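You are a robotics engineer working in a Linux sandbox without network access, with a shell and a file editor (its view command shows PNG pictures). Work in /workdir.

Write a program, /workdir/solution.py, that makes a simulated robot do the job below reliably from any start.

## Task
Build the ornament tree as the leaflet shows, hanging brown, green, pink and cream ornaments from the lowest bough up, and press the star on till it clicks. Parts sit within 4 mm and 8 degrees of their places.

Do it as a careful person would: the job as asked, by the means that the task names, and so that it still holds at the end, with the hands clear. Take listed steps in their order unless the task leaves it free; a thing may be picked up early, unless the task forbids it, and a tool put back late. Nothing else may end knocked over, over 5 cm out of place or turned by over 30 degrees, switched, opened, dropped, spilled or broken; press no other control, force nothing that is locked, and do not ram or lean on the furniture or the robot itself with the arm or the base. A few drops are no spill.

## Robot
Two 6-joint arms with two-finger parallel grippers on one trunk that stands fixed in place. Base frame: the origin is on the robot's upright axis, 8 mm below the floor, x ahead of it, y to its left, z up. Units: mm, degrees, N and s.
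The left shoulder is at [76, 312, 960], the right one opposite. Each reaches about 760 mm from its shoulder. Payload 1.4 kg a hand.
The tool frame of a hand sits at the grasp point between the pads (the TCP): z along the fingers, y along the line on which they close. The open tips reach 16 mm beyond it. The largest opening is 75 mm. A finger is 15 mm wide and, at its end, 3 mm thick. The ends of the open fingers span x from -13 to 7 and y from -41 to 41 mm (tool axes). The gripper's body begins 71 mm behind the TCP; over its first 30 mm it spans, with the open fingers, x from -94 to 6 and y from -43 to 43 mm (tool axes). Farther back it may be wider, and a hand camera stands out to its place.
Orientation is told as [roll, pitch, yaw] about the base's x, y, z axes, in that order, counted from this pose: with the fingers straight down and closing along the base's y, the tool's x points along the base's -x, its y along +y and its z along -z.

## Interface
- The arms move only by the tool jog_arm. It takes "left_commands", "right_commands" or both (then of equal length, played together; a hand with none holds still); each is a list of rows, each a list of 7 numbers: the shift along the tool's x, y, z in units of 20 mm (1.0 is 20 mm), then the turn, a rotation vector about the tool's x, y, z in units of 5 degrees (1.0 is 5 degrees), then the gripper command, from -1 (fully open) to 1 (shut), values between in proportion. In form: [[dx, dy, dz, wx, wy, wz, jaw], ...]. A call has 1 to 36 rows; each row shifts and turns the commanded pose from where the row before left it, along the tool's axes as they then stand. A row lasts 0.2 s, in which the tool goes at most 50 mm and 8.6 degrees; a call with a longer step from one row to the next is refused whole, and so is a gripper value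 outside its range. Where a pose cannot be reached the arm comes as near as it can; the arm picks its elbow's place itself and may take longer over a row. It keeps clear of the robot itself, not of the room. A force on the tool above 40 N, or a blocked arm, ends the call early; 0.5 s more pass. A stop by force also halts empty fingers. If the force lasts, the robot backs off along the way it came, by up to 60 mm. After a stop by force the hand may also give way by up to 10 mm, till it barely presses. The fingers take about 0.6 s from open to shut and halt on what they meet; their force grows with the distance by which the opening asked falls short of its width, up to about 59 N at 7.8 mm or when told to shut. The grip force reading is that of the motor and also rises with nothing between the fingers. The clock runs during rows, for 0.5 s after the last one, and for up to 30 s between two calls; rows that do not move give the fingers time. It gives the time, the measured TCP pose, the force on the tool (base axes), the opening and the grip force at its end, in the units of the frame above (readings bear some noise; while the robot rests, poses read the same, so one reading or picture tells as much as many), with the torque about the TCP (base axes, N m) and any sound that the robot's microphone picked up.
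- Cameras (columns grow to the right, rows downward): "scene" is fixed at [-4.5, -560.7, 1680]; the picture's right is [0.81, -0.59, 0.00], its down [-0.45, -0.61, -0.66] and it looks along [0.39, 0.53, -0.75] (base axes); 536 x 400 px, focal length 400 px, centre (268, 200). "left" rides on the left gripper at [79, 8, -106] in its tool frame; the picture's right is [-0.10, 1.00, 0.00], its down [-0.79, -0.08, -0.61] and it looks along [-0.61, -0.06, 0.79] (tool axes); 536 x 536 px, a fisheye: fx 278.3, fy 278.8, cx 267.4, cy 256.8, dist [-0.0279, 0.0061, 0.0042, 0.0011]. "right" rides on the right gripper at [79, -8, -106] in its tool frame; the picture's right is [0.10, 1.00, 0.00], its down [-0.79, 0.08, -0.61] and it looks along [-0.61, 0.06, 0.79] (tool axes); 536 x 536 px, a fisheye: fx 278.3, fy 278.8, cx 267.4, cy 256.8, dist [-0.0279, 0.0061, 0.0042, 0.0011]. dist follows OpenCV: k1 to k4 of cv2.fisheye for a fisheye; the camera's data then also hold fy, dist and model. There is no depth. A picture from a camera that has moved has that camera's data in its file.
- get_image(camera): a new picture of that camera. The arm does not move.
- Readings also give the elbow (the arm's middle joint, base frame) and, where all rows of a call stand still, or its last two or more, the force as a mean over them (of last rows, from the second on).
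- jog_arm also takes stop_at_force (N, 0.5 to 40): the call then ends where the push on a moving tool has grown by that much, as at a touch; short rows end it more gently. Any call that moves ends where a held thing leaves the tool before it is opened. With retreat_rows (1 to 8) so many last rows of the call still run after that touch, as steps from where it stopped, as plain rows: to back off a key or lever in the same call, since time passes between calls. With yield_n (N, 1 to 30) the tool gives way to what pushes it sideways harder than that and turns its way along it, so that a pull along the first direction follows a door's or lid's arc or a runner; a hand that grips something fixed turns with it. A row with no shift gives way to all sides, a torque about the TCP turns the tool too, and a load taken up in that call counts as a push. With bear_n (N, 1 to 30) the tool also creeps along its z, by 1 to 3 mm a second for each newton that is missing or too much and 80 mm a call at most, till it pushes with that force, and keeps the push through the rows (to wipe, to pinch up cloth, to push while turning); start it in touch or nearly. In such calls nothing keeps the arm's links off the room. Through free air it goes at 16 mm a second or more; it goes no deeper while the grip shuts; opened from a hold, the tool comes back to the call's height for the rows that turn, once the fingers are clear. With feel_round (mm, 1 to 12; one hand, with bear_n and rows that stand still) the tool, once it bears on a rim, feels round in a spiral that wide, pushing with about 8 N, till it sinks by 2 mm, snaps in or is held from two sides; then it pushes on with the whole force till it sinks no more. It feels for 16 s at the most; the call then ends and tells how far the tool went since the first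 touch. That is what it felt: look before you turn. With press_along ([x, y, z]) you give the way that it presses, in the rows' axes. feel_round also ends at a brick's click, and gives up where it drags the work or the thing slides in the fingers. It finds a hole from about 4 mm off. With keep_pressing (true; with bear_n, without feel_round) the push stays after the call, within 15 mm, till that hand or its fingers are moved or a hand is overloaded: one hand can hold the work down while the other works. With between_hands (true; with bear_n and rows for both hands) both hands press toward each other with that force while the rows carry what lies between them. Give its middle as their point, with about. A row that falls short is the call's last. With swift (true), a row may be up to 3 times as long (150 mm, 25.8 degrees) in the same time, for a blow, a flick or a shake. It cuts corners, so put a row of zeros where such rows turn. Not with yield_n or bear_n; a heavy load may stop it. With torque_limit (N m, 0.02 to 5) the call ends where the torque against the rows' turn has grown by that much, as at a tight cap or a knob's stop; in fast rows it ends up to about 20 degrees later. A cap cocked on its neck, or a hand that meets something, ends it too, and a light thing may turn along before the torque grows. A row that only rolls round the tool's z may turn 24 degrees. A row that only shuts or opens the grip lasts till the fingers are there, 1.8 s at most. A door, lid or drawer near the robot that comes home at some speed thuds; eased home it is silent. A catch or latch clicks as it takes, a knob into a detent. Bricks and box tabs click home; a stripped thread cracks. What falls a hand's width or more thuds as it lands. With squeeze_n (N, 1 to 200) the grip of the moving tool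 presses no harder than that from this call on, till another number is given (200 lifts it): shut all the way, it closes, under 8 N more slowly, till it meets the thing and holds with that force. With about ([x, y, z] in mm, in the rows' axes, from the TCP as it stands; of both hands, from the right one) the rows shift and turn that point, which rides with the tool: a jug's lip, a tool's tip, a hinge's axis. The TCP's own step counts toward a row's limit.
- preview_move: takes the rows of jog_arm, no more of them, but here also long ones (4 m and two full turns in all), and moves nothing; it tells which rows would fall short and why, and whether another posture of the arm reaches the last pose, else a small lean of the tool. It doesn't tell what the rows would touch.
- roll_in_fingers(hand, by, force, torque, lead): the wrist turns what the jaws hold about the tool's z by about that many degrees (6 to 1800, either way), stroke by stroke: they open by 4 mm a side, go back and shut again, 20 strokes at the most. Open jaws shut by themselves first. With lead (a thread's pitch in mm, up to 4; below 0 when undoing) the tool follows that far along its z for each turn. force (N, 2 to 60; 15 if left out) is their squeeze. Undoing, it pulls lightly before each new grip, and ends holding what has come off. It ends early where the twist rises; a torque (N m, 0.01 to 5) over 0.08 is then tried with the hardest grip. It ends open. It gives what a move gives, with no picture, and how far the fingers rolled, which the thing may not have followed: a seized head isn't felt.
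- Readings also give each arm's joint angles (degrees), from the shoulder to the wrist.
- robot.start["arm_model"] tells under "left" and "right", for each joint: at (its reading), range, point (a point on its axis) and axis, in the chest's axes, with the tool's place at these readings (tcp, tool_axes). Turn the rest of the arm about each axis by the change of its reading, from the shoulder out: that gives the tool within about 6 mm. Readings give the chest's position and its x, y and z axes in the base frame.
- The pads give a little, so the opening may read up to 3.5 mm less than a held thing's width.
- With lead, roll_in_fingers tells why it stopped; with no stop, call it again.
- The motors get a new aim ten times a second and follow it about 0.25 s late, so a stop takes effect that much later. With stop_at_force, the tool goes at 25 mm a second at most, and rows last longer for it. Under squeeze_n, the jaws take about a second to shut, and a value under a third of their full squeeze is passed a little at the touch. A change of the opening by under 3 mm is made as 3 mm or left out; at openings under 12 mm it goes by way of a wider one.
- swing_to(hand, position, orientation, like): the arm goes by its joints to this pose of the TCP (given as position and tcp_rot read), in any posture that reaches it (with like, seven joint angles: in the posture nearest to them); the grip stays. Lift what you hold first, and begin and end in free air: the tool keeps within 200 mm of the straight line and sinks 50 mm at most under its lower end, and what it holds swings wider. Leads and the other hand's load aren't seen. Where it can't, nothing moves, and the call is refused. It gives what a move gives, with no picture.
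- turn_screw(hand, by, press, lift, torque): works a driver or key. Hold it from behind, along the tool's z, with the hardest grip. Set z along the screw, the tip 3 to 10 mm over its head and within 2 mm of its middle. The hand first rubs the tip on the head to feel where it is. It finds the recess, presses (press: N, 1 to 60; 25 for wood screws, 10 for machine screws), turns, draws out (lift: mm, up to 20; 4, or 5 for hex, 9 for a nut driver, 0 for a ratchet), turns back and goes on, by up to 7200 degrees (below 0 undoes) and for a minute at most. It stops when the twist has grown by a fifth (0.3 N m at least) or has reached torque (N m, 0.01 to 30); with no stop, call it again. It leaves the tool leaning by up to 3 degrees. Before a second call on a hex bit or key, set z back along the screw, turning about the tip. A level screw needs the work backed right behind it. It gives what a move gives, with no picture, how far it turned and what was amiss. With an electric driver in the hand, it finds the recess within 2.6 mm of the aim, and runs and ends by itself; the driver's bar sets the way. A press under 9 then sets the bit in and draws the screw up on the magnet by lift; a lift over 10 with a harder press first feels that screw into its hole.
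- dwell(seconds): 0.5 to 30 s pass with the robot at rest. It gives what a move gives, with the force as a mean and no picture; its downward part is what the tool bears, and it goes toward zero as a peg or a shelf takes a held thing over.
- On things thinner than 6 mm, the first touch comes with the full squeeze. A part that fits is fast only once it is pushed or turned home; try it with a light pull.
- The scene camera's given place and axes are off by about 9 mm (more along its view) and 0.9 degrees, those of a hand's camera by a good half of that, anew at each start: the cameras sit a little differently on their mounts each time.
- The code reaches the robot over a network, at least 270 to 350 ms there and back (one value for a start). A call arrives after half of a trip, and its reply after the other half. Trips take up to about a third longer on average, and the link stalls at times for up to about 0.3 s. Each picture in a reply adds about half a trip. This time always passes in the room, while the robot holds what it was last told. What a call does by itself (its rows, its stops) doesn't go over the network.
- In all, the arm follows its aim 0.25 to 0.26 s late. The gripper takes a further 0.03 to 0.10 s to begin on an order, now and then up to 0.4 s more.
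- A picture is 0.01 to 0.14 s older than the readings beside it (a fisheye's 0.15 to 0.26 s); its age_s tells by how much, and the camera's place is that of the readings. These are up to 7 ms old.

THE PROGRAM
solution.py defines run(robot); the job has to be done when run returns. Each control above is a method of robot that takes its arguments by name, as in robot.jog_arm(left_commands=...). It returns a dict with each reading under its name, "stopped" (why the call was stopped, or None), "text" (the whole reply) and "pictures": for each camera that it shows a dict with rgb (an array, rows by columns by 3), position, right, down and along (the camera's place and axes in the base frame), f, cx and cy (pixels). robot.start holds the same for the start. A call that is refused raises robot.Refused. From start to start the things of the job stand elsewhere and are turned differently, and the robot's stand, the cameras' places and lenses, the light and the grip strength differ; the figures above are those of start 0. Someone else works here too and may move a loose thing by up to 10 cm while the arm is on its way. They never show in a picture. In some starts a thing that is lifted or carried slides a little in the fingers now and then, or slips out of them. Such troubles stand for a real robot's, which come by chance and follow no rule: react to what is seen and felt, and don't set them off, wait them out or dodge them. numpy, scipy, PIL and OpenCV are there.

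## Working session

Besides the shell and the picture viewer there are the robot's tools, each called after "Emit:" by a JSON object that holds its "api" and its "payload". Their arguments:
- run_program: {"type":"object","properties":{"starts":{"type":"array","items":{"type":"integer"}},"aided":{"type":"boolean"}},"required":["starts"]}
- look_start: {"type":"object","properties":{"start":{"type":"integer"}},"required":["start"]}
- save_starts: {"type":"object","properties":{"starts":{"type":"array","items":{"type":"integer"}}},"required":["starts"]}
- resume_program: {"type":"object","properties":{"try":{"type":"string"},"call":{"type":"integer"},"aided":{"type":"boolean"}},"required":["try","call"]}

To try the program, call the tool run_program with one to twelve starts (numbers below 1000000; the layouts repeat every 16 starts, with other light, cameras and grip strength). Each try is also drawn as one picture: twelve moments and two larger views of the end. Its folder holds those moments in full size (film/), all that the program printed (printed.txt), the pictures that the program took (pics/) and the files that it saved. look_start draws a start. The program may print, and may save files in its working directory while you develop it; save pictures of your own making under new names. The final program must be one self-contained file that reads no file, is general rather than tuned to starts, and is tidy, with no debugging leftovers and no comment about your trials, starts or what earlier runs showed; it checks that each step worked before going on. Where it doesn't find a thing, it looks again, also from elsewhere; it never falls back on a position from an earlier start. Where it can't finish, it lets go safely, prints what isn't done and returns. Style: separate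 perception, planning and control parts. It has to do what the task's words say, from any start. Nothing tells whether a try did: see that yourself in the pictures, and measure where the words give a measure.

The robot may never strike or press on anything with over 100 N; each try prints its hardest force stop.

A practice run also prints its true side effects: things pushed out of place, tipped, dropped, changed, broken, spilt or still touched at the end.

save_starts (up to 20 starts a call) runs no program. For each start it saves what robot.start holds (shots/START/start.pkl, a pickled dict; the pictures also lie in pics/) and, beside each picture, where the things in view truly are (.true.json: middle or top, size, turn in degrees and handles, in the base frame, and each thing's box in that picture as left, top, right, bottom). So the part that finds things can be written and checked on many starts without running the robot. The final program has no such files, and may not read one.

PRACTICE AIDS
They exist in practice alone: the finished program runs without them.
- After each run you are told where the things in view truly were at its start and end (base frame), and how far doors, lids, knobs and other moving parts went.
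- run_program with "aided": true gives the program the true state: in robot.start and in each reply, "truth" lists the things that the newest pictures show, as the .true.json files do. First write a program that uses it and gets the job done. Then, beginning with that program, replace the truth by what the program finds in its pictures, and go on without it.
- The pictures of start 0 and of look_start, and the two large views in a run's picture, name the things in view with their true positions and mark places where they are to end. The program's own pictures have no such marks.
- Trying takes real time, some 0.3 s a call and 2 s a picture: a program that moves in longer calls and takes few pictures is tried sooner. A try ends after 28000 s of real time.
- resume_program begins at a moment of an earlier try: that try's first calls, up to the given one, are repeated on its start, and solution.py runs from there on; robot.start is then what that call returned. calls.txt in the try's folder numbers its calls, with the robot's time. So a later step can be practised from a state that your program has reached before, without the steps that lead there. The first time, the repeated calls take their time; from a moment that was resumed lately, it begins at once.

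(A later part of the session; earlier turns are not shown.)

```bash
cd /workdir && cat src/f_find.py src/g_world.py
```

```text
# =============================================================================
# Perception: finding the stand, the furniture and the parts
# =============================================================================

CELL = 3.0


def plane_grid(centre, half, height):
    steps = [np.arange(-h, h + 1, CELL) + c for c, h in zip(centre, np.broadcast_to(half, 2))]
    return np.stack(np.meshgrid(*steps, [height], indexing="ij"), -1)[:, :, 0]


def votes(pictures, material, points):
    """How well the pictures agree that these points show the material; near pictures count more."""
    total, weights = 0.0, 1e-9
    for picture in pictures:
        pixels = picture.project(points)
        weight = sample(picture.free, pixels) * (300 / np.maximum(norm(points - picture.eye), 200)) ** 3
        total, weights = total + weight * sample(picture.likeness[material], pixels) / 255, weights + weight
    return total / (weights + 0.1)


def showing(pictures, points, most):
    """The nearest pictures that have most of the points in view."""
    good = [picture for picture in pictures if sample(picture.free, picture.project(points)).mean() > 0.6]
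    return sorted(good, key=lambda picture: norm(picture.eye - points.mean(0)))[:most]


def peaks(score, count, apart):
    tops = np.argwhere((score == ndimage.maximum_filter(score, round(2 * apart / CELL))) & (score > 0.04))
    return [tuple(top) for top in sorted(tops, key=lambda top: -score[tuple(top)])[:count]]


def find_stand(pictures, shape=STAND):
    """The pose of the post's shoulder, and the pictures that it was found in."""
    grid = plane_grid((450, 100), (350, 550), 750)
    disc = ndimage.gaussian_filter(votes(pictures, "walnut", grid), 35 / CELL)
    post = sum(votes(pictures, "wood", grid + height * EZ) for height in (90, 130, 170, 210)) / 4
    for top in peaks(np.sqrt(disc * ndimage.gaussian_filter(post, 1)), 3, 40):
        start = frame(grid[top] + POST * EZ)
        views = showing(pictures, apply(start, np.linspace(0, -POST, 8)[:, None] * EZ), 10)
        guesses = [Guess(shape, raised(start, z) @ turn(EZ, yaw), (10, 10, 20, 2, 2, 20))
                   for z, yaw in zip(itertools.cycle((0, -8, 8)), range(0, 180, 10 if shape.wires else 60))]
        best = best_fit(guesses, views, 14)
        if best.support > 0.4:
            return best.pose, views
    raise Setback("the stand is not to be seen")


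def find_table(pictures, height):
    grid = plane_grid((600, 150), (600, 950), height)
    green = ndimage.gaussian_filter(votes(pictures, "table", grid), 1)
    labels, _ = ndimage.label(ndimage.binary_opening(green > 0.35, iterations=2))
    large = np.bincount(labels.ravel())[labels] * (labels > 0) > 1000
    centre, size, yaw = cv2.minAreaRect(np.float32(grid[large][:, :2]))
    if size[0] > size[1]:
        size, yaw = size[::-1], yaw + 90
    return Block(frame([*centre, height - 150]) @ turn(EZ, wrap(yaw, 180)), np.array([*size, 300]) / 2)


def find_boards(pictures, table, height):
    """The two boards on the table, the left one first."""
    grid = plane_grid((600, 150), (600, 950), height)
    wood = votes(pictures, "board", grid + BOARD * EZ) * (table.distance(grid) < 1)
    boards = []
    for _ in range(2):
        options = []
        for yaw in np.arange(-44.0, 45, 2):
            turning = cv2.getRotationMatrix2D(np.divide(wood.shape[::-1], 2), -yaw, 1)
            turned = cv2.warpAffine(wood, turning, wood.shape[::-1])
            score = cv2.blur(turned, (91, 95)) - 0.8 * cv2.blur(turned, (101, 105))
            _, best, _, cell = cv2.minMaxLoc(score)
            options.append((best, yaw, grid[0, 0, :2] + CELL * (cv2.invertAffineTransform(turning) @ [*cell, 1])[::-1]))
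        _, yaw, centre = max(options, key=lambda option: option[0])
        start = frame([*centre, height + BOARD / 2]) @ turn(EZ, yaw)
        guess = Guess(Shape([Solid("board", mirrored(BOARD_HALF))]), start, (10, 10, 2, 0.3, 0.3, 4))
        fit([guess], showing(pictures, apply(start, circle(140, 8)), 6), 16)
        boards.append(Block(upright(guess.pose), BOARD_HALF))
        wood *= boards[-1].distance(grid) > 20
    return sorted(boards, key=lambda board: -board.pose[1, 3])


def find_leaflet(cloud, table, height):
    """The leaflet as a slanted slab: the plane that holds most landmarks above the table."""
    points = cloud[(cloud[:, 2] > height + 25) & (table.distance(cloud - 350 * EZ) < 50)]
    if len(points) < 20:
        raise Setback("the leaflet is not to be seen")
    a, b, c = np.random.default_rng(0).choice(points, (3, 300))
    normals = unit(np.cross(b - a, c - a))
    on_plane = (abs(normals @ points.T - dot(normals, a)[:, None]) < 5) & (norm(normals) > 0.5)[:, None]
    points = points[on_plane[on_plane.sum(1).argmax()]]
    pose = frame(points.mean(0), axes_along(np.linalg.svd(points - points.mean(0))[2][2], EZ))
    low, high = np.percentile(apply(inverse(pose), points)[:, 1], [1, 99])
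    foot, margin = (height - pose[2, 3]) / pose[2, 0], max(LEAFLET[0] - (high - low) - 15, 30)
    return box((foot, low - margin, -6), (foot + LEAFLET[1], high + margin, 6)).carried(pose)


class ColourSpace:
    """The pictures' votes for a part's materials in the space round a place."""

    def __init__(self, kind, pictures, place, floors):
        size = norm(kind.corners).max()
        heights = np.arange(min(floors) - 6, max(floors) + min(2 * size, 82), CELL)
        grid = plane_grid(place[:2], size + 15, 0)[:, :, None] + heights[:, None] * EZ
        self.kind, self.origin = kind, grid[0, 0, 0]
        self.votes = {material: votes(pictures, material, grid) for material in kind.probes[0]}

    def mean(self, material, poses, points):
        cells = np.moveaxis((apply(poses, points) - self.origin) / CELL, -1, 0)
        return ndimage.map_coordinates(self.votes[material], cells, order=1).mean(-1)

    def match(self, poses):
        inside, outside = self.kind.probes
        main, *others = (self.mean(material, poses, points) for material, points in inside.items())
        return np.maximum(main - 0.7 * self.mean(self.kind.material, poses, outside), 0) * (1 + sum(others))


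def likely_poses(space, rests, place, floors):
    """A few distinct poses whose colours match, bred from random ones that rest in the given way."""
    kind, random, count = space.kind, np.random.default_rng(0), 700
    places = np.column_stack([random.normal(place[:2], 6, (count, 2)), random.choice(floors, count)])
    poses = frame(places) @ turn(EZ, random.uniform(0, 360, count)) @ random.choice(raised(rests, -kind.lowest(rests)), count)

    def distinct(poses, count):
        match, chosen = space.match(poses), []
        for _ in range(count):
            chosen.append(poses[match.argmax()])
            match[np.einsum("aij,bij->ab", poses[:, :3, :3], (chosen[-1] @ kind.alike)[:, :3, :3]).max(1) > 2.8] -= 9
        return np.array(chosen)

    poses = distinct(poses, 6)
    for step in (4, 3, 2, 1.5, 1):
        twists = random.normal(0, step, (6, 40, 6)) * [1, 1, 0.5, 0.7, 0.7, 2] * (np.arange(40) > 0)[:, None]
        brood = nudged(poses[:, None], twists)
        poses = brood[np.arange(6), space.match(brood).argmax(1)]
    return distinct(poses, 2)


def settle(kind, pictures, place, floors):
    """The best fit of a part that rests near a place, with its merit."""
    best, views = (0.0, None), showing(pictures, place + mirrored((15, 15, 10)), 6)
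    if not views:
        return best
    space = ColourSpace(kind, views, place, floors)
    poses = np.concatenate([likely_poses(space, rests, place, floors) for rests in kind.rests])
    match = space.match(poses)
    for k in np.argsort(-match)[:np.count_nonzero(match > max(0.55 * match.max(), 0.08))]:
        guess = Guess(kind.shape, poses[k], (5, 5, 4, 8, 8, 12))
        fit([guess], views[:4], 5)
        merit = guess.merit * min(space.match(guess.pose) / 0.4, 1) ** 0.5
        best = max(best, (merit, guess), key=lambda option: option[0])
        if not 0.12 < best[0] < 0.85:
            break
    return best


def find_parts(kind, pictures, table, floors, taken, count):
    """Fits of a kind of part on the table, away from the blocks taken: (merit, guess), the best first."""
    scores, thickness = [], -kind.lowest(kind.rests).max()
    for floor in floors:
        grid = plane_grid((430, 100), (330, 720), floor + thickness)
        wanted = np.all([table.distance(grid - 100 * EZ) < 10] + [block.distance(grid) > 0 for block in taken], 0)
        level = votes(pictures, kind.material, grid) ** 2 * wanted
        scores.append(ndimage.gaussian_filter(level, 9 / CELL) - ndimage.gaussian_filter(level, 26 / CELL))
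    score = np.max(scores, 0)
    places = []
    for top in peaks(score, 20 if kind.family == "bough" else count, 22):
        labels, _ = ndimage.label(score > 0.4 * score[top])
        patch = grid[(labels == labels[top]) & (norm(grid - grid[top]) < (200 if kind.family == "bough" else 30))]
        if all(norm(patch.mean(0) - place) > 20 for place in places):
            places.append(patch.mean(0))
    found = [settle(kind, pictures, place, floors) for place in places[:count]]
    return sorted((option for option in found if option[1]), key=lambda option: -option[0])


FAINT, SEEN, CLEAR = 0.3, 0.42, 0.6


@dataclass(eq=False)
class Part:
    kind: Kind
    pose: np.ndarray
    refusals: int = 0
    spin_known: bool = True

    @property
    def place(self):
        return self.pose[:3, 3]

    @property
    def blocks(self):
        return [block.carried(self.pose) for block in self.kind.blocks]


def without_holes(shape):
    return Shape(shape.solids, shape.wires)


def fit_load(load, spot, pictures, others=(), unsure=False):
    """Fits a part that is gripped at a spot, with other guesses, to the holding hand's picture and the other hand's.

    Gives the shift that carries poses from the other arm's reckoning into the holder's.
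    """
    kind, tool, hand, wobble = load.kind, pictures[0].tool, hand_screen(pictures[0]), (EXACT, OTHER_ARM)

    def centred(pose, spread):
        return Guess(kind.shape, tool @ frame(-apply(pose, spot) * EY) @ pose, spread, tool[:3, :3])

    def best_of(poses):
        rivals = [centred(pose, (5, 0.7, 5, 12, 12, 12)) for pose in poses]
        best = best_fit(rivals, pictures, 10, wobble, [hand])
        best = best if best.merit > rivals[0].merit + 0.03 else rivals[0]
        return inverse(tool) @ best.pose, best.merit

    pose = load.pose
    if unsure:
        pose, merit = best_of(pose @ kind.lookalikes[:1 if kind.family == "bough" else None])
        if merit < CLEAR:
            pose, merit = best_of([pose, *(turn(EY, [15, -15, 32, -32, 55, -55, 80, -80]) @ load.pose)])
        for twists in np.random.default_rng(0).normal(0, (8, 0, 8, 8, 15, 8), (3, 4, 6)):
            if merit < CLEAR:
                pose, merit = best_of([pose, *nudged(pose, twists), *nudged(pose, -twists)])
    held = centred(pose, (3, 1, 3, 3, 6, 3))
    _, view = fit([held, *others, hand], pictures, 11 if unsure else 6, wobble)
    if held.support < SEEN:
        raise Setback(f"the {kind.name} is not to be seen in the fingers")
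    pose = inverse(tool) @ held.pose
    if kind.turned and held.seen.get("hole", 0) < SEEN:
        pose[:3, :3] = axes_along(pose[:3, 2], load.pose[:3, 0])
    else:
        load.spin_known |= unsure
    load.pose = pose
    return view.pose @ inverse(pictures[1].pose)


class World:
    """What is known of the table: furniture, stand, loose parts, and by step the parts built in (stand frame)."""

    def __init__(self, pictures, cloud, stand):
        self.stand, self.height, self.built, self.mirages = stand, stand[2, 3] - POST - DISC, {}, []
        self.table = find_table(pictures, self.height)
        depth, width, top = self.table.half
        room = [box((-900, width + 30, -300), (900, width + 300, 1200)),
                box((depth + 30, -900, -300), (depth + 300, 900, 1200)),
                box((-depth, -width - 600, 0), (depth, -width, top + 30)),
                box((-depth, -width - 600, 0), (depth, -width - 100, top + 160))]
        self.leaflet = find_leaflet(cloud, self.table, self.height)
        self.fixtures = [self.table, self.leaflet, *(block.carried(self.table.pose) for block in room)]
        self.take_stock(pictures)

    def take_stock(self, pictures):
        """Finds the boards and all loose parts afresh."""
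        self.boards, self.loose = find_boards(pictures, self.table, self.height), []
        self.boards += [drum(24, 0, BOARD / 2 + SEAT).carried(self.boards[1].pose @ frame([x, y, 0]))
                        for x, y in itertools.product(SEAT_ROWS, SEAT_COLUMNS)]
        for kind in KIT:
            for merit, part in self.suspects(kind, pictures, self.missing(kind) + 1) if self.missing(kind) else ():
                if merit > SEEN and self.missing(kind) and self.vacant(part.place):
                    self.loose.append(part)

    def missing(self, kind):
        return KIT[kind] - sum(part.kind is kind for part in self.loose + self.tree)

    def vacant(self, place):
        return all(norm(place - part.place) > 24 for part in self.loose + self.tree)

    def floors(self, kind):
        return self.height + np.array([0, BOARD] + [BOARD + RAIL] * (kind.family == "bough"))

    def suspects(self, kind, pictures, count):
        """(merit, part) for what might be parts of a kind that are not known yet, the likeliest first."""
        taken = [replace(block, radius=block.radius + 3) for part in self.loose + self.tree for block in part.blocks]
        taken += [drum(92 if kind is TRUNK else 14, -POST - DISC, 0).carried(self.stand), replace(self.leaflet, radius=25)]
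        found = find_parts(kind, pictures, self.table, self.floors(kind), taken, 6 if kind.family == "bough" else count)
        parts = [(merit, Part(kind, guess.pose)) for merit, guess in found]
        return [(merit, part) for merit, part in parts if merit > (CLEAR if self.disproved(part) > 1 else 0.2)]

    def disproved(self, part):
        """How often a close look has found no such part in this place."""
        return sum(mirage.kind is part.kind and norm(mirage.place - part.place) < 20 for mirage in self.mirages)

    def examine(self, part, pictures):
        """Takes a loose part's pose from close pictures, or forgets it; tells whether it is still there."""
        kind = part.kind
        _, found = settle(kind, pictures, part.place, self.floors(kind))
        starts = [part.pose] + ([found.pose] if found else [])
        best = best_fit([Guess(kind.shape, start @ twin, (5, 5, 4, 8, 8, 15)) for start in starts for twin in kind.lookalikes],
                        pictures, 5)
        if best.merit > SEEN:
            stands = abs(best.pose[2, 2]) > 0.995
            part.pose = upright(best.pose) if stands else best.pose
            part.spin_known = not kind.turned or stands and best.seen.get("hole", 0) > SEEN
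        else:
            self.loose.remove(part)
            self.mirages.append(part)
        return best.merit > SEEN

    def square_up(self, pictures):
        """Takes the place and turn of the square post from close pictures; tells whether it is still there."""
        shape = self.tree_guess().shape
        yaws = range(-80, 91, 10) if shape.wires else (0, 22, 45, -22)
        best = best_fit([Guess(shape, self.stand @ turn(EZ, yaw), (8, 8, 4, 0.5, 0.5, 20)) for yaw in yaws], pictures, 10, ROAMING)
        if best.merit > CLEAR:
            twins = best.pose @ QUARTERS[::1 + bool(shape.wires)]
            self.stand = upright(twins[np.argmax(twins[:, :3, 0] @ self.stand[:3, 0])])
        return best.merit > CLEAR

    def tree_guess(self, without=None):
        solids, wires = list(STAND.solids), []
        for part in self.built.values():
            if part is not without:
                hangs = part.kind.family == "ornament"
                solids += [Solid("" if hangs else s.material, apply(part.pose, s.corners)) for s in part.kind.shape.solids]
                wires += [apply(part.pose, wire) for wire in part.kind.shape.wires if not hangs]
        return Guess(replace(STAND, solids=solids, wires=wires), self.stand, (5, 5, 3, 0.4, 0.4, 1.5 if wires else 0.2))

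    def confirm(self, step, pictures):
        """Counts a step's part as built in if the pictures show it in its place."""
        kind, place, tree = step.kind, step.way[-1], self.tree_guess()
        fit([tree], pictures, 10)
        yaws = {"bough": (0, 5, -5, 12, -12), "ornament": (0, 25, -25)}.get(kind.family, [0])
        rivals = [Guess(without_holes(kind.shape), tree.pose @ place @ turn(EZ, yaw), (4, 4, 4, 4, 4, 10)) for yaw in yaws]
        guess = best_fit(rivals, pictures, 7, screens=[tree])
        pose = inverse(tree.pose) @ guess.pose
        print('CONFIRM', twist_between(place, pose).round(1), twist_between(self.stand, tree.pose)[[0, 1, 2, 5]].round(1))
        if guess.merit > SEEN and norm((pose - place)[:3, 3]) < (12 if kind.family == "ornament" else 5):
            self.stand, self.built[step] = upright(tree.pose), Part(kind, place)
            if kind.family == "bough":
                swivel = bearing(pose[:3, 0]) - bearing(place[:3, 0])
                play = np.clip(wrap(swivel), -PLAY, PLAY)
                self.stand, self.built[step].pose = self.stand @ turn(EZ, swivel - play), place @ turn(EZ, play)
        return step in self.built

    def bed(self, part):
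        """What a loose part lies on, reckoned from the part itself."""
        level = part.kind.lowest(part.pose)
        on_rails = part.kind.family == "bough" and level > self.height + BOARD + 3
        floor = drum(130 if on_rails else 60, -20, 0).carried(frame([*part.place[:2], level - on_rails * (RAIL + 2)]))
        return [floor] + [box((-31, -17, -14), (31, 17, -6)).carried(part.pose)] * bool(on_rails)

    @property
    def tree(self):
        return [Part(part.kind, self.stand @ part.pose) for part in self.built.values()]

    def blocks(self, without=None):
        parts = [block for part in self.loose + self.tree if part is not without for block in part.blocks]
        return ROBOT_BODY + self.fixtures + self.boards + [block.carried(self.stand) for block in STAND_BLOCKS] + parts
```

```bash
cd /workdir && cat src/m_ctl.py src/n_crew.py src/o_scout.py
```

```text
# =============================================================================
# Control
# =============================================================================

def stated_tool(reply, hand):
    axes = Rotation.from_euler("xyz", reply[hand + "_tcp_rot"], degrees=True).as_matrix()
    return frame(reply[hand + "_position"], axes @ np.diag([-1.0, 1, -1]))


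class Arm:
    """One arm, commanded in true poses; its load is a part in the tool frame."""

    def __init__(self, robot, hand):
        self.robot, self.hand = robot, hand
        self.nominal, self.model = ArmModel(hand), ArmModel(hand)
        self.mount = inverse(stated_tool(robot.start, hand)) @ stated_camera(robot.start["pictures"][hand])
        self.jaw, self.load, self.grasp, self.clicked = -1.0, None, None, False
        self.read(robot.start)
        # The pose last commanded, and the twist by which it leads the tool when nothing touches.
        self.aim, self.lead = self.stated, np.zeros(6)

    def read(self, reply):
        self.reply = reply
        self.stated = stated_tool(reply, self.hand)
        self.readings = self.nominal.solve(self.stated)
        if np.isnan(self.readings).any():
            self.readings = np.delete(reply[self.hand + "_joint angles"], 2)
        self.opening = reply[self.hand + "_grip_width"]
        self.force = np.array(reply[self.hand + "_force"])

    @property
    def joints(self):
        return self.model.joints(self.readings)

    @property
    def tool(self):
        return self.model.tool(self.joints)

    @property
    def hold(self):
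        """The grasp as it has turned out."""
        return replace(self.grasp, tool=inverse(self.load.pose)[None], width=np.array([self.opening]))

    def space(self, blocks):
        load = carried_spheres(self.load.pose, self.load.kind.spheres) if self.load else np.zeros((0, 4))
        return Space(self.model, blocks, self.opening, load)

    @property
    def obstacles(self):
        return self.space([]).obstacles(self.joints)

    def jog(self, rows, **options):
        """One call; tells whether it ran to its end."""
        try:
            self.read(self.robot.jog_arm(**{self.hand + "_commands": rows}, **options))
        except self.robot.Refused as refusal:
            raise Setback(f"a move of the {self.hand} arm was refused") from refusal
        text = self.reply["text"]
        self.clicked |= bool(re.search("heard:.*(snap|click)", text))
        through = not self.reply["stopped"] and "out of reach" not in text
        for row in np.array(rows):
            self.aim = self.aim @ frame(20 * row[:3], rotation(5 * row[3:6])) if through else self.stated
        if self.load and (self.opening < 0.4 * self.grasp.width[0] or "left the tool" in text):
            kind, self.load = self.load.kind, None
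            raise Setback(f"the {kind.name} slipped out of the {self.hand} hand")
        return through

    def still(self, count):
        return [[0.0] * 6 + [self.jaw]] * count

    def rows(self, poses, push):
        joints = self.model.solve(np.asarray(poses))
        if np.isnan(joints).any():
            raise Setback("a pose is out of reach")
        rows, last = [], self.aim
        readings = self.model.readings(joints) + np.reshape(push, (-1, 1)) * self.model.give(joints)
        for goal in nudged(self.nominal.tool(readings), self.lead):
            for pose in straight(last, goal, 48, 8.4):
                step, last = inverse(last) @ pose, pose
                rows.append(np.r_[step[:3, 3] / 20, rotation_vector(step) / 5, self.jaw].tolist())
        return rows

    def feel(self, poses, push=0.0, rest=0, **options):
        """Runs through poses in touch with something, pressing down by push; tells whether nothing stopped it."""
        rows = self.rows(poses, push) + self.still(rest)
        return all(self.jog(rows[k:k + 36], **options) for k in range(0, len(rows), 36))

    def follow(self, poses, rest=0, touching=False):
        if not touching:
            if norm(twist_between(self.stated, self.aim) / [6, 6, 6, 1.2, 1.2, 1.2]) > 1:
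                self.aim = self.stated
            self.lead = twist_between(self.stated, self.aim)
        if not self.feel(poses, rest=rest):
            raise Setback(f"the {self.hand} arm was held up on its way")

    def move(self, *poses, step=8.0, **options):
        legs = itertools.pairwise([self.tool, *poses])
        self.follow(np.concatenate([straight(start, end, step, step / 2) for start, end in legs]), **options)

    def reach(self, *poses, step=8.0):
        """Moves through free air and makes up for what the soft joints fall short by."""
        self.move(*poses, step=step)
        for _ in range(2):
            short = twist_between(self.tool, poses[-1])
            if 1.4 < norm(short) < 7:
                self.move(nudged(self.tool, 0.7 * short))

    def open_to(self, width):
        self.jaw = max(1 - width / 37.5, -1)
        self.jog(self.still(1))

    def shut(self, force):
        self.jaw = 1.0
        self.jog(self.still(1), squeeze_n=force)

    def picture(self):
        data = self.robot.get_image(camera=self.hand)["pictures"][self.hand]
        return Picture(self.hand, data, self.mount, self.opening, self.model)


class Crew:
    """Both arms, moving and looking clear of each other and of all that is known."""

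    def __init__(self, robot):
        self.arms = [Arm(robot, hand) for hand in HANDS]
        self.random = np.random.default_rng(0)
        self.world = None

    def other(self, arm):
        return self.arms[arm is self.arms[0]]

    @property
    def holder(self):
        return next((arm for arm in self.arms if arm.load), None)

    def nearest(self, place):
        """The free arm that is nearest to a place."""
        return min(self.arms, key=lambda arm: (bool(arm.load), norm(arm.model.base[:3, 3] - place)))

    def blocks(self, without=None):
        return self.world.blocks(without) if self.world else ROBOT_BODY + UNEXPLORED

    def make_room(self, arm, postures):
        """Parks the other arm if it is idle and stands near any of these postures."""
        other = self.other(arm)
        if not other.load and gaps(arm.space([]).spheres(arm.model.links(postures)), other.obstacles).min() < 16:
            self.travel(other, PARKED)

    def travel(self, arm, joints):
        if abs(arm.joints - joints).max() > 0.2:
            path = arm.space(self.blocks() + self.other(arm).obstacles).path(arm.joints, joints)
            arm.follow(arm.model.tool(path), rest=1)

    def go(self, arm, joints):
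        self.make_room(arm, np.linspace(arm.joints, joints, 12)[2:])
        self.travel(arm, joints)

    def unfold(self):
        for arm in self.arms:
            arm.move(frame([*arm.tool[:2, 3], 1065]) @ tool_axes(0, -25), step=16)
        for arm in self.arms:
            self.travel(arm, PARKED)

    def face(self, arm, points, rate, without=None, distance=160.0, keep_off=()):
        """Turns an arm's camera on some points, from a direction that rate likes."""
        other = self.other(arm)
        space = arm.space([*self.blocks(), *keep_off, *(other.obstacles if other.load else [])])
        screens = self.blocks(without) + (Space(other.model, [], other.opening).obstacles(other.joints) if other.load else [])
        joints = viewpoint(space, arm.joints, points, screens, rate, self.random, distance)
        if not other.load and in_sight(points, apply(arm.model.tool(joints), CAMERA)[None], other.obstacles)[0] < 1:
            self.travel(other, PARKED)
        self.go(arm, joints)

    def look(self, arm, points, rate, without=None, distance=160.0):
        self.face(arm, points, rate, without, distance)
        return arm.picture()


# =============================================================================
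# The job: looking
# =============================================================================

def telling_points(part):
    """The points of a part that tell most about how it is turned."""
    if part.kind.family == "ornament":
        return apply(part.pose, part.kind.shape.wires[0][:-1:8])
    if part.kind.family == "star":
        return apply(part.pose, np.array([[0, 0, -STAR_TUBE], [0, 0, -30], [15, 0, 0], [-15, 0, 0]]))
    return apply(part.pose, part.kind.shape.holes[int(part.pose[2, 2] < 0)])


class Scout(Crew):
    """Takes the pictures that keep the knowledge of the table up to date."""

    def __init__(self, robot):
        super().__init__(robot)
        # The directions from which the held part has been seen, and how the two arms' reckonings differ there.
        self.views, self.discord = [], frame()

    def overview(self, jitter):
        """Pictures of the whole table, from postures that differ from the usual ones by up to the jitter."""
        pictures = []
        for arm in self.arms:
            self.go(arm, PARKED)
        for arm in self.arms:
            if not arm.load:
                arm.open_to(75)
                postures = SURVEY + self.random.uniform(-jitter, jitter, SURVEY.shape) * [1, 0.3, 0.3, 0.3, 1, 1]
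                for joints in postures[arm.space(self.blocks()).clearance(postures) > 0]:
                    self.travel(arm, joints)
                    pictures.append(arm.picture())
                self.travel(arm, PARKED)
        return pictures

    def survey(self, jitter):
        """Calibrates the arms and finds all that is on the table."""
        self.unfold()
        pictures = self.overview(jitter)
        models = {hand: ArmModel(hand) for hand in HANDS}
        calibration = Calibration(pictures, models)
        stand, views = find_stand(pictures)
        calibration.level(np.degrees(np.cross(EZ, stand[:3, 2])), views)
        self.world = World(pictures, calibration.cloud, find_stand(pictures)[0])
        for arm in self.arms:
            arm.model = models[arm.hand]
        for kind in KIT:
            self.follow_up(kind, pictures)

    def follow_up(self, kind, pictures):
        """Looks closely at whatever might be a missing part of a kind."""
        world = self.world
        for _, part in world.suspects(kind, pictures, 6)[:3] if world.missing(kind) > 0 else ():
            if world.missing(kind) and world.vacant(part.place):
                world.loose.append(part)
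                self.examine(part)

    def two_views(self, part, points, slope, distance):
        def sloping(toward):
            return -abs(angle(toward, EZ) - slope) / 15

        arm = self.nearest(part.place)
        first = self.look(arm, points, sloping, part, distance)
        seen = first.eye - part.place
        return [first, self.look(arm, points, lambda toward: sloping(toward) / 3 - abs(angle(toward, seen) - 45) / 12, part, distance)]

    def examine(self, part):
        return self.world.examine(part, self.two_views(part, np.vstack([telling_points(part), [part.place] * 2]), 20, 160))

    def find(self, kind):
        """A loose part of a kind, freshly examined; it is looked for anew if it is not where it was."""
        world = self.world
        for jitter in (0, 4, 12):
            if jitter:
                pictures = self.overview(jitter)
                world.take_stock(pictures)
                self.follow_up(kind, pictures)
            parts = [part for part in world.loose if part.kind is kind]
            if parts:
                part = min(parts, key=lambda part: (part.refusals, norm(part.place - world.stand[:3, 3])))
                if self.examine(part):
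                    return part
        raise Setback(f"found no {kind.name}")

    def circle_post(self, distance):
        """Pictures of the post from four directions that differ in how they meet its faces."""
        points, bearings, pictures = apply(self.world.stand, np.array([[0, 0, 0], [0, 0, -50]])), [], []

        def novelty(toward):
            apart = np.min([abs(wrap(bearing(toward) - seen, 90)) for seen in bearings], 0, initial=22)
            return apart / 8 - abs(toward[:, 2] - 0.35)

        for _ in range(4):
            pictures.append(self.look(self.nearest(points[0]), points, novelty, distance=distance))
            bearings.append(bearing(pictures[-1].eye - points[0]))
        return pictures

    def study_post(self):
        """Measures the stand from near by; it is looked for anew if it is not where it was."""
        world = self.world
        distance = 220 if len(world.built) > 1 else 140
        if not world.square_up(self.circle_post(distance)):
            world.stand = upright(find_stand(self.overview(4), world.tree_guess().shape)[0])
            if not world.square_up(self.circle_post(distance)):
                raise Setback("the post is not to be seen")

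    def watch(self, arm, points=(), keep_off=()):
        """Turns the other camera on a held part, across the holding hand's view and unlike the views of it so far."""
        held = Part(arm.load.kind, arm.tool @ arm.load.pose)
        own, axis = unit(apply(arm.tool, CAMERA) - held.place), held.pose[:3, 2] * np.sign(held.pose[2, 2])
        steep = {"trunk": 0.7, "bead": 0.7, "bough": 0.55}.get(held.kind.family, 0.35)

        def rate(toward):
            repeats = sum(np.exp(-(angle(toward @ held.pose[:3, :3], seen) / 25) ** 2) for seen in self.views)
            return -2 * (toward @ own) ** 2 - 12 * steep * (toward @ axis - steep) ** 2 - 2 * repeats

        other = self.other(arm)
        self.face(other, np.vstack([telling_points(held), *points]), rate, keep_off=keep_off)
        self.views.append(apply(inverse(held.pose) @ other.tool, CAMERA))
        self.discord = frame()

    def regard(self, arm, others=(), unsure=False):
        """Finds out with both cameras how a part lies in the fingers, and fits other guesses along with it."""
        own, other = arm.picture(), self.other(arm).picture()
        other.move_to(self.discord @ other.pose)
        self.discord = fit_load(arm.load, arm.grasp.spot[0], [own, other], others, unsure) @ self.discord

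    def confirm(self, step):
        """Tells whether a step's part is in its place."""
        world = self.world
        part = Part(step.kind, world.stand @ step.way[-1])
        world.loose.append(part)
        try:
            slope = {"bough": 40, "trunk": 80}.get(step.kind.family, 65)
            pictures = self.two_views(part, apply(part.pose, spread_out(step.kind.corners, 6)), slope, 190)
        finally:
            world.loose.remove(part)
        return world.confirm(step, pictures)

    def review(self):
        """Looks over the ornaments once more, and takes those that no longer hang off the list of built parts."""
        world, pictures = self.world, self.circle_post(260)
        for step in [step for step in world.built if step.kind.family == "ornament"]:
            del world.built[step]
            if not world.confirm(step, pictures):
                self.confirm(step)
```

```bash
cd /workdir && cat src/p_job.py src/x.py
```

```text
# =============================================================================
# The job: building
# =============================================================================

SQUEEZE = {"trunk": 30, "bead": 30, "bough": 200, "ornament": 4, "star": 200}
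LEEWAYS = (0, 3, 6)
PATIENCE = 8


class Builder(Scout):
    def __init__(self, robot):
        super().__init__(robot)
        # The step at which the part in hand was last brought to the tree, and the setbacks since it was taken up.
        self.tried, self.fumbles = None, 0

    def planners(self, steps, without=None):
        """Planners that put up with more and more makeshifts."""
        world, models = self.world, [arm.model for arm in self.arms]
        return (Planner(models, steps, world.stand, world.blocks(without), world.table, self.random, leeway) for leeway in LEEWAYS)

    def grip(self, arm, kind, grasp):
        arm.shut(SQUEEZE[kind.family])
        if not 0.55 * grasp.width[0] < arm.opening < grasp.width[0] + 6:
            arm.open_to(grasp.width[0] + SPARE)
            arm.move(withdrawn(arm.tool, [APPROACH])[0], touching=True)
            raise Setback(f"the {arm.hand} hand missed the {kind.name}")
        arm.load, arm.grasp, self.views = Part(kind, inverse(grasp.tool[0])), grasp, []

    def let_go(self, arm):
        arm.load = None
        arm.open_to(arm.grasp.width[0] + SPARE)
        arm.move(withdrawn(arm.tool, [APPROACH])[0], touching=True)

    def take(self, arm, part, grasp):
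        arm.open_to(grasp.width[0] + SPARE)
        self.go(arm, arm.model.solve(lifted(part.pose @ grasp.tool[0], [APPROACH])[0]))
        guess = best_fit([Guess(part.kind.shape, part.pose, (2.5, 2.5, 1, 0.5, 0.5, 1))], [arm.picture()], 6, EXACT)
        if guess.merit < FAINT:
            raise Setback(f"the {part.kind.name} is no longer where it was")
        arm.reach(*lifted(guess.pose @ grasp.tool[0], [30, 0]))
        self.grip(arm, part.kind, grasp)
        self.world.loose.remove(part)
        self.fumbles, arm.load.spin_known = 0, part.spin_known
        arm.move(raised(arm.tool, PIN + 4), lifted(arm.tool, [APPROACH])[0], touching=True)

    def fetch(self, steps):
        part = self.find(steps[0].kind)
        part.refusals += 1
        for planner in self.planners(steps, part):
            if choice := planner.pick(part, self.world.bed(part)):
                merit, model, grasp = choice
                print('PICK', model.side, round(merit, 1), planner.leeway, grasp.tool[0, :3, 3].round(), grasp.tool[0, :3, 1], grasp.tool[0, :3, 2])
                self.take(self.arms[model.side < 0], part, grasp)
                for _ in range(3):
                    if not self.holder.load.spin_known:
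                        self.hold_out(self.holder, planner)
                return
        raise Setback(f"found no way to take the {part.kind.name} to its place")

    def hold_out(self, arm, planner):
        """Shows a held part to the other hand's camera, to see how it lies in the fingers."""
        postures, merit = planner.offers(arm.model)
        poses, room = arm.model.tool(postures) @ arm.load.pose, arm.space(self.blocks()).clearance(postures)
        away = norm(poses[:, :2, 3] - self.world.stand[:2, 3])
        self.go(arm, postures[np.argmax(merit + room / 10 + np.minimum(away, 250) / 80 + abs(poses[:, 2, 2]))])
        self.watch(arm)
        self.regard(arm, unsure=True)

    def hand_over(self, giver, planner, meeting):
        """Passes a part on, unless it turns out to lie in the fingers so that the hand-over has to be planned anew."""
        taker, load, grasp = self.other(giver), giver.load, meeting.grasp

        def goal(*distances):
            return withdrawn(inverse(self.discord) @ giver.tool @ load.pose @ grasp.tool[0], distances)

        self.go(giver, meeting.joints)
        taker.open_to(grasp.gape[0])
        self.watch(giver)
        self.regard(giver, unsure=True)
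        if planner.still_meets(giver.model, giver.hold, meeting):
            self.go(taker, taker.model.solve(goal(APPROACH)[0]))
            self.regard(giver)
        if planner.still_meets(giver.model, giver.hold, meeting):
            taker.reach(*goal(35, 0))
            self.grip(taker, load.kind, grasp)
            self.let_go(giver)

    def put_down(self, arm):
        load = arm.load
        tool = unloading(arm.model, load, arm.opening, self.blocks(), self.world.table, self.random)
        self.go(arm, arm.model.solve(lifted(tool, [APPROACH])[0]))
        arm.feel(straight(arm.tool, tool, 5), stop_at_force=12)
        self.world.loose.append(Part(load.kind, arm.tool @ load.pose))
        self.tried = None
        self.let_go(arm)

    def aim_at(self, arm, route, unsure=False):
        """The tool's poses along a route, from both hands' pictures of the held part and the tree."""
        world, kind = self.world, route.step.kind
        limb = world.built.get(route.step.limb)
        tree = world.tree_guess(limb)
        target = Guess(without_holes(limb.kind.shape), world.stand @ limb.pose, (4, 4, 3, 1, 1.5, 2)) if limb else tree
        self.regard(arm, [tree, target][:1 + bool(limb)], unsure)
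        if target.merit < SEEN:
            raise Setback(f"the place of the {kind.name} is not to be seen")
        stand = target.pose @ (inverse(limb.pose) if limb else frame())
        if not limb:
            world.stand = upright(stand)
        return stand @ route.way @ inverse(arm.load.pose)

    def line_up(self, arm, planner, route):
        """Brings the held part to the start of a route and gives the tool's poses along it; None if its grasp won't do."""
        tools = self.world.stand @ route.way @ inverse(arm.load.pose)
        self.go(arm, arm.model.solve(tools[0]))
        goal = apply(self.world.stand, apply(route.way[1], (RING_HEIGHT + 8) * EZ) if route.step.limb else (PIN + 4) * EZ)
        self.watch(arm, [goal] * 4, arm.space([]).obstacles(arm.model.solve(raised(tools[1], -10))))
        tools = self.aim_at(arm, route, unsure=True)
        print('HOVER', twist_between(arm.tool, tools[0]).round(1))
        if norm(twist_between(arm.tool, tools[0])) < 20 and planner.placing(arm.model, arm.hold, route, strict=False)[0] > -np.inf:
            for _ in range(3):
                arm.move(tools[0], rest=1)
                tools = self.aim_at(arm, route)
                print('HOVER', twist_between(arm.tool, tools[0]).round(1))
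                if norm(twist_between(arm.tool, tools[0]) / [2, 2, 4, 3, 3, 3]) < (2.5 if route.step.limb else 1):
                    break
            return tools

    def enter(self, arm, route, rim):
        """Works a part's hole over the post or the pin, wiggling it the more the more often that has failed."""
        round_hole, axis = route.step.kind is STAR, frame(self.world.stand[:3, 3])
        arm.reach(raised(rim, 4 if round_hole else PIN + 4), step=4)
        arm.move(raised(rim, 3), step=4)
        phases, size = np.linspace(0, 6 * np.pi, 19), 1 + self.fumbles * 0.7
        if round_hole:
            wiggle = frame(1.5 * size * np.sin(phases / 6)[:, None] * (rotation(np.degrees(phases)[:, None] * EZ) @ EX))
        else:
            wiggle = axis @ turn(EZ, WIGGLE * size * np.sin(phases)) @ inverse(axis)
        poses = raised(wiggle @ rim, np.linspace(0, -7, len(phases)))
        poses = [*poses[arm.model.slack(arm.model.solve(poses)) > 1], *raised(rim, [-9, -11])]
        arm.feel(poses, push=1.5, rest=1)
        tools = self.aim_at(arm, route)
        print('ENTRY', twist_between(tools[1], arm.tool).round(1))
        part, aim = arm.tool @ arm.load.pose, tools[1] @ arm.load.pose
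        if part[2, 3] > aim[2, 3] - 6.5 or norm((part - aim)[:2, 3]) > 4:
            raise Setback(f"the {route.step.kind.name} did not go onto the post")
        return raised(arm.tool, (tools[2] @ arm.load.pose)[2, 3] - part[2, 3])

    def thread(self, arm, route, tools):
        """Lets a part down the post in so loose a hold that it cannot jam: a bough just rests on the lower finger."""
        seat = raised(self.enter(arm, route, tools[1]), 4)
        way = straight(arm.tool, seat, 6)
        self.make_room(arm, arm.model.solve(way))
        arm.load = None
        if route.step.kind.family == "bough":
            arm.open_to(arm.opening + 8)
        arm.feel(way, squeeze_n=5, stop_at_force=12)
        print('SEAT', twist_between(seat, arm.tool).round(1))

    def hang(self, arm, route, tools):
        arm.move(tools[1], step=5)
        arm.move(raised(tools[2], 1), step=3)

    def press_on(self, arm, route, tools):
        arm.clicked = False
        seat, push = self.enter(arm, route, tools[1]), 0
        for harder in STAR_PUSHES:
            if arm.clicked or not arm.feel([seat] * 3, np.linspace(push, harder, 4)[1:]):
                break
            push = harder
            print('PRESS', push, twist_between(seat, arm.tool).round(1))
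        arm.feel([seat] * 4, np.linspace(push, 0, 5)[1:])
        if not arm.clicked:
            raise Setback("the star did not click")

    def place(self, arm, route, tools):
        self.tried = route.step
        try:
            {"ornament": self.hang, "star": self.press_on}.get(route.step.kind.family, self.thread)(arm, route, tools)
        except Setback:
            if arm.load:
                arm.move(raised(arm.tool, tools[0][2, 3] - arm.tool[2, 3]), tools[0], step=4, touching=True)
            raise
        self.let_go(arm)

    def deliver(self, steps):
        """Takes the held part one move nearer to its place: onto the tree if that can be done, else into the other hand."""
        arm = self.holder
        for planner in self.planners(steps):
            if route := planner.route_for(arm.model, arm.hold):
                print('ROUTE', arm.hand, route.cost)
                tools = self.line_up(arm, planner, route)
                return None if tools is None else self.place(arm, route, tools)
            if meeting := planner.meeting(arm.model, arm.hold):
                g = meeting.grasp
                print('PASS', round(meeting.merit, 1), g.tool[0, :3, 3].round(), g.tool[0, :3, 1], g.tool[0, :3, 2])
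                return self.hand_over(arm, planner, meeting)
        raise Setback(f"found no way to place the {arm.load.kind.name}")

    def recover(self, steps):
        """After a setback: finds out afresh what the hands hold and how the stand stands."""
        for arm in self.arms:
            if arm.load:
                arm.jog(arm.still(5))
            elif arm.jaw == 1:
                arm.open_to(arm.opening + SPARE)
        arm = self.holder
        if arm:
            self.fumbles += 1
            if self.fumbles > 3:
                return self.put_down(arm)
            self.hold_out(arm, next(self.planners(steps)))
        if arm or self.tried in steps:
            self.study_post()

    def advance(self, steps):
        """Does one of the steps."""
        if not self.holder:
            if self.tried in steps:
                if self.confirm(self.tried):
                    return
                if not self.tried.limb:
                    self.world.loose.append(Part(self.tried.kind, self.world.stand @ self.tried.way[1]))
            self.fetch(steps)
        for _ in range(7):
            if self.holder:
                self.deliver(steps)
        if self.holder:
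            raise Setback(f"found no grasp in which to place the {steps[0].kind.name}")
        if not self.confirm(self.tried):
            raise Setback(f"the {steps[0].kind.name} is not in its place")

    def choose_turn(self):
        """Settles which way round the boughs go on the square post."""
        world, models = self.world, [arm.model for arm in self.arms]
        world.stand = max(world.stand @ QUARTERS[:2], key=lambda stand: building_ease(models, world, stand, self.random))

    def undone(self, steps):
        return [step for step in steps if not self.world or step not in self.world.built]

    def complete(self, stage, setbacks):
        if setbacks:
            self.recover(self.undone(stage))
        for _ in self.undone(stage):
            print('=====', stage[0].kind.name, self.arms[0].reply['time_s'], round(time.process_time()), time.strftime('%T'))
            self.advance(self.undone(stage))

    def build(self, stages):
        persist(lambda setbacks: self.survey(4 * setbacks))
        persist(lambda _: self.study_post())
        persist(partial(self.complete, stages[0]))
        persist(lambda _: self.study_post())
        self.choose_turn()
        for _ in range(3):
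            if any(map(self.undone, stages)):
                for stage in stages:
                    persist(partial(self.complete, stage))
                persist(lambda _: self.review())

    def stand_clear(self, _):
        if self.holder:
            self.put_down(self.holder)
        for arm in self.arms:
            self.go(arm, PARKED)
            arm.open_to(75)


def persist(action):
    """Repeats an action, which is told the number of setbacks so far, till it works out or patience ends."""
    for setbacks in range(PATIENCE):
        try:
            return action(setbacks)
        except Setback as setback:
            print(f"Trying again: {setback}.")
    return action(PATIENCE)


def run(robot):
    builder, stages = Builder(robot), leaflet_stages()
    try:
        builder.build(stages)
    except Setback as setback:
        print(f"Giving up: {setback}.")
    try:
        persist(builder.stand_clear)
    except Setback as setback:
        print(f"The hands are not clear: {setback}.")
    undone = [step.kind.name for stage in stages for step in builder.undone(stage)]
    print(f"Not done: {', '.join(undone)}." if undone else "The tree is complete.")
import pickle,time,sys
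np.set_printoptions(precision=2,suppress=True,linewidth=170)
PICS=[];JOGS=[]
_jog=Arm.jog
def _j(self,rows,**o):
    try: return _jog(self,rows,**o)
    finally:
        r=self.reply;odd=[l for l in r['text'].splitlines() if l.strip() and not l.startswith(('stops so far','left_','right_','chest','time_s','left joints','right joints'))]
        print(f"{'!!' if odd else '  '}{r['time_s']:.0f} {self.hand[0]} n{len(rows)}",o or '',self.tool[:3,3].round(1),'lead',twist_between(self.stated,self.aim).round(1),'F',self.force.round(),'w',self.opening,' '.join(odd)[:300])
Arm.jog=_j
_pic=Arm.picture
def _p(self):
    p=_pic(self);p.n=len(PICS);p.errors=self.model.errors;p.load=self.load and (self.load.kind.name,self.load.pose,self.grasp.spot[0]);PICS.append(0);pickle.dump([p.__dict__],open(f'p{p.n}.pkl','wb'));return p
Arm.picture=_p
_lv=Calibration.level
def _l(self,*a):
    _lv(self,*a);n=len(self.pictures)/2;both=(sum_by(self.point,1.*(self.view<n)*(self.miss<1))>0)&(sum_by(self.point,1.*(self.view>=n)*(self.miss<1))>0);print('LINKS',both.sum())
Calibration.level=_l
_sv=Scout.survey
def _s(self,j):
    _sv(self,j);W=self.world;print('SURVEY',round(time.process_time()),W.stand[:3,3],{k.name:W.missing(k) for k in KIT if W.missing(k)})
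Scout.survey=_s
_cf=World.confirm
def _c(self,step,ps):
    r=_cf(self,step,ps);pickle.dump(dict(stand=self.stand,built=[(p.kind.name,p.pose) for p in self.built.values()],loose=[(p.kind.name,p.pose) for p in self.loose],height=self.height,blocks=[[b.__dict__ for b in x] for x in (self.fixtures,self.boards)]),open(f'w{len(self.built)}.pkl','wb'));return r
World.confirm=_c
NS=[0]
def shot(gs,views,c,half=45,name=''):
    ims=[]
    for p in views:
        u=p.project(c);h=half*278/norm(c-p.eye);s=-150/h;M=np.array([[s,0,150-s*u[0]],[0,s,150-s*u[1]]]);im=cv2.warpAffine(cv2.convertScaleAbs(p.rgb[...,::-1],alpha=1.3),M,(300,300),flags=cv2.INTER_CUBIC)
        for k,g in enumerate(gs):
            for m in visible_marks(g,gs,p):
                for x in p.project(apply(g.pose,m[1]))*s+M[:,2]: cv2.circle(im,tuple(int(v) for v in np.round(x*4)),3,[(0,0,255),(255,255,0),(255,0,255),(0,255,0)][k%4],-1,cv2.LINE_AA,2)
        cv2.putText(im,f'{NS[0]} {name} {p.hand[0]}{p.n}',(3,14),0,0.45,(255,255,255));ims.append(im)
    cv2.imwrite(f'd{NS[0]:03d}.png',np.hstack(ims));print('shot',NS[0],name,' | '.join(f'{g.support:.2f} '+' '.join(f'{k}{v:.2f}' for k,v in g.seen.items()) for g in gs if g.seen));NS[0]+=1
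_fit=fit;LAST={}
def fit(gs,ps,*a,**k):
    v=_fit(gs,ps,*a,**k);f=sys._getframe(1).f_code.co_name
    if f=='fit_load': shot(gs,v,gs[0].pose[:3,3],55,sys._getframe(4).f_code.co_name)
    elif f=='best_fit': LAST[id(gs[0])]=v
    return v
_bf=best_fit
def best_fit(r,ps,*a,**k):
    LAST.clear();p0=r[0].pose;g=_bf(r,ps,*a,**k);f=sys._getframe(1).f_code.co_name
    if f not in('fit_load','best_of','find_stand'): shot([g],LAST[id(g)],g.pose[:3,3],55,f)
    print('   rivals',np.array([x.merit for x in r]),twist_between(p0,g.pose).round(1));return g
_fl=fit_load
def fit_load(load,*a,**k):
    p0=load.pose;r=_fl(load,*a,**k);c=a[1][0].tool[:3,3];print('   inhand',twist_between(p0,load.pose).round(1),'discord',(apply(r,c)-c).round(1));return r
PATIENCE=3
_run=run
def run(robot):
    import traceback
    try: _run(robot)
    except Exception as e:
        print('Giving CRASH',traceback.format_exc());sys.stdout.flush();sys.tracebacklimit=0;raise RuntimeError('crash, see log.txt') from None
```

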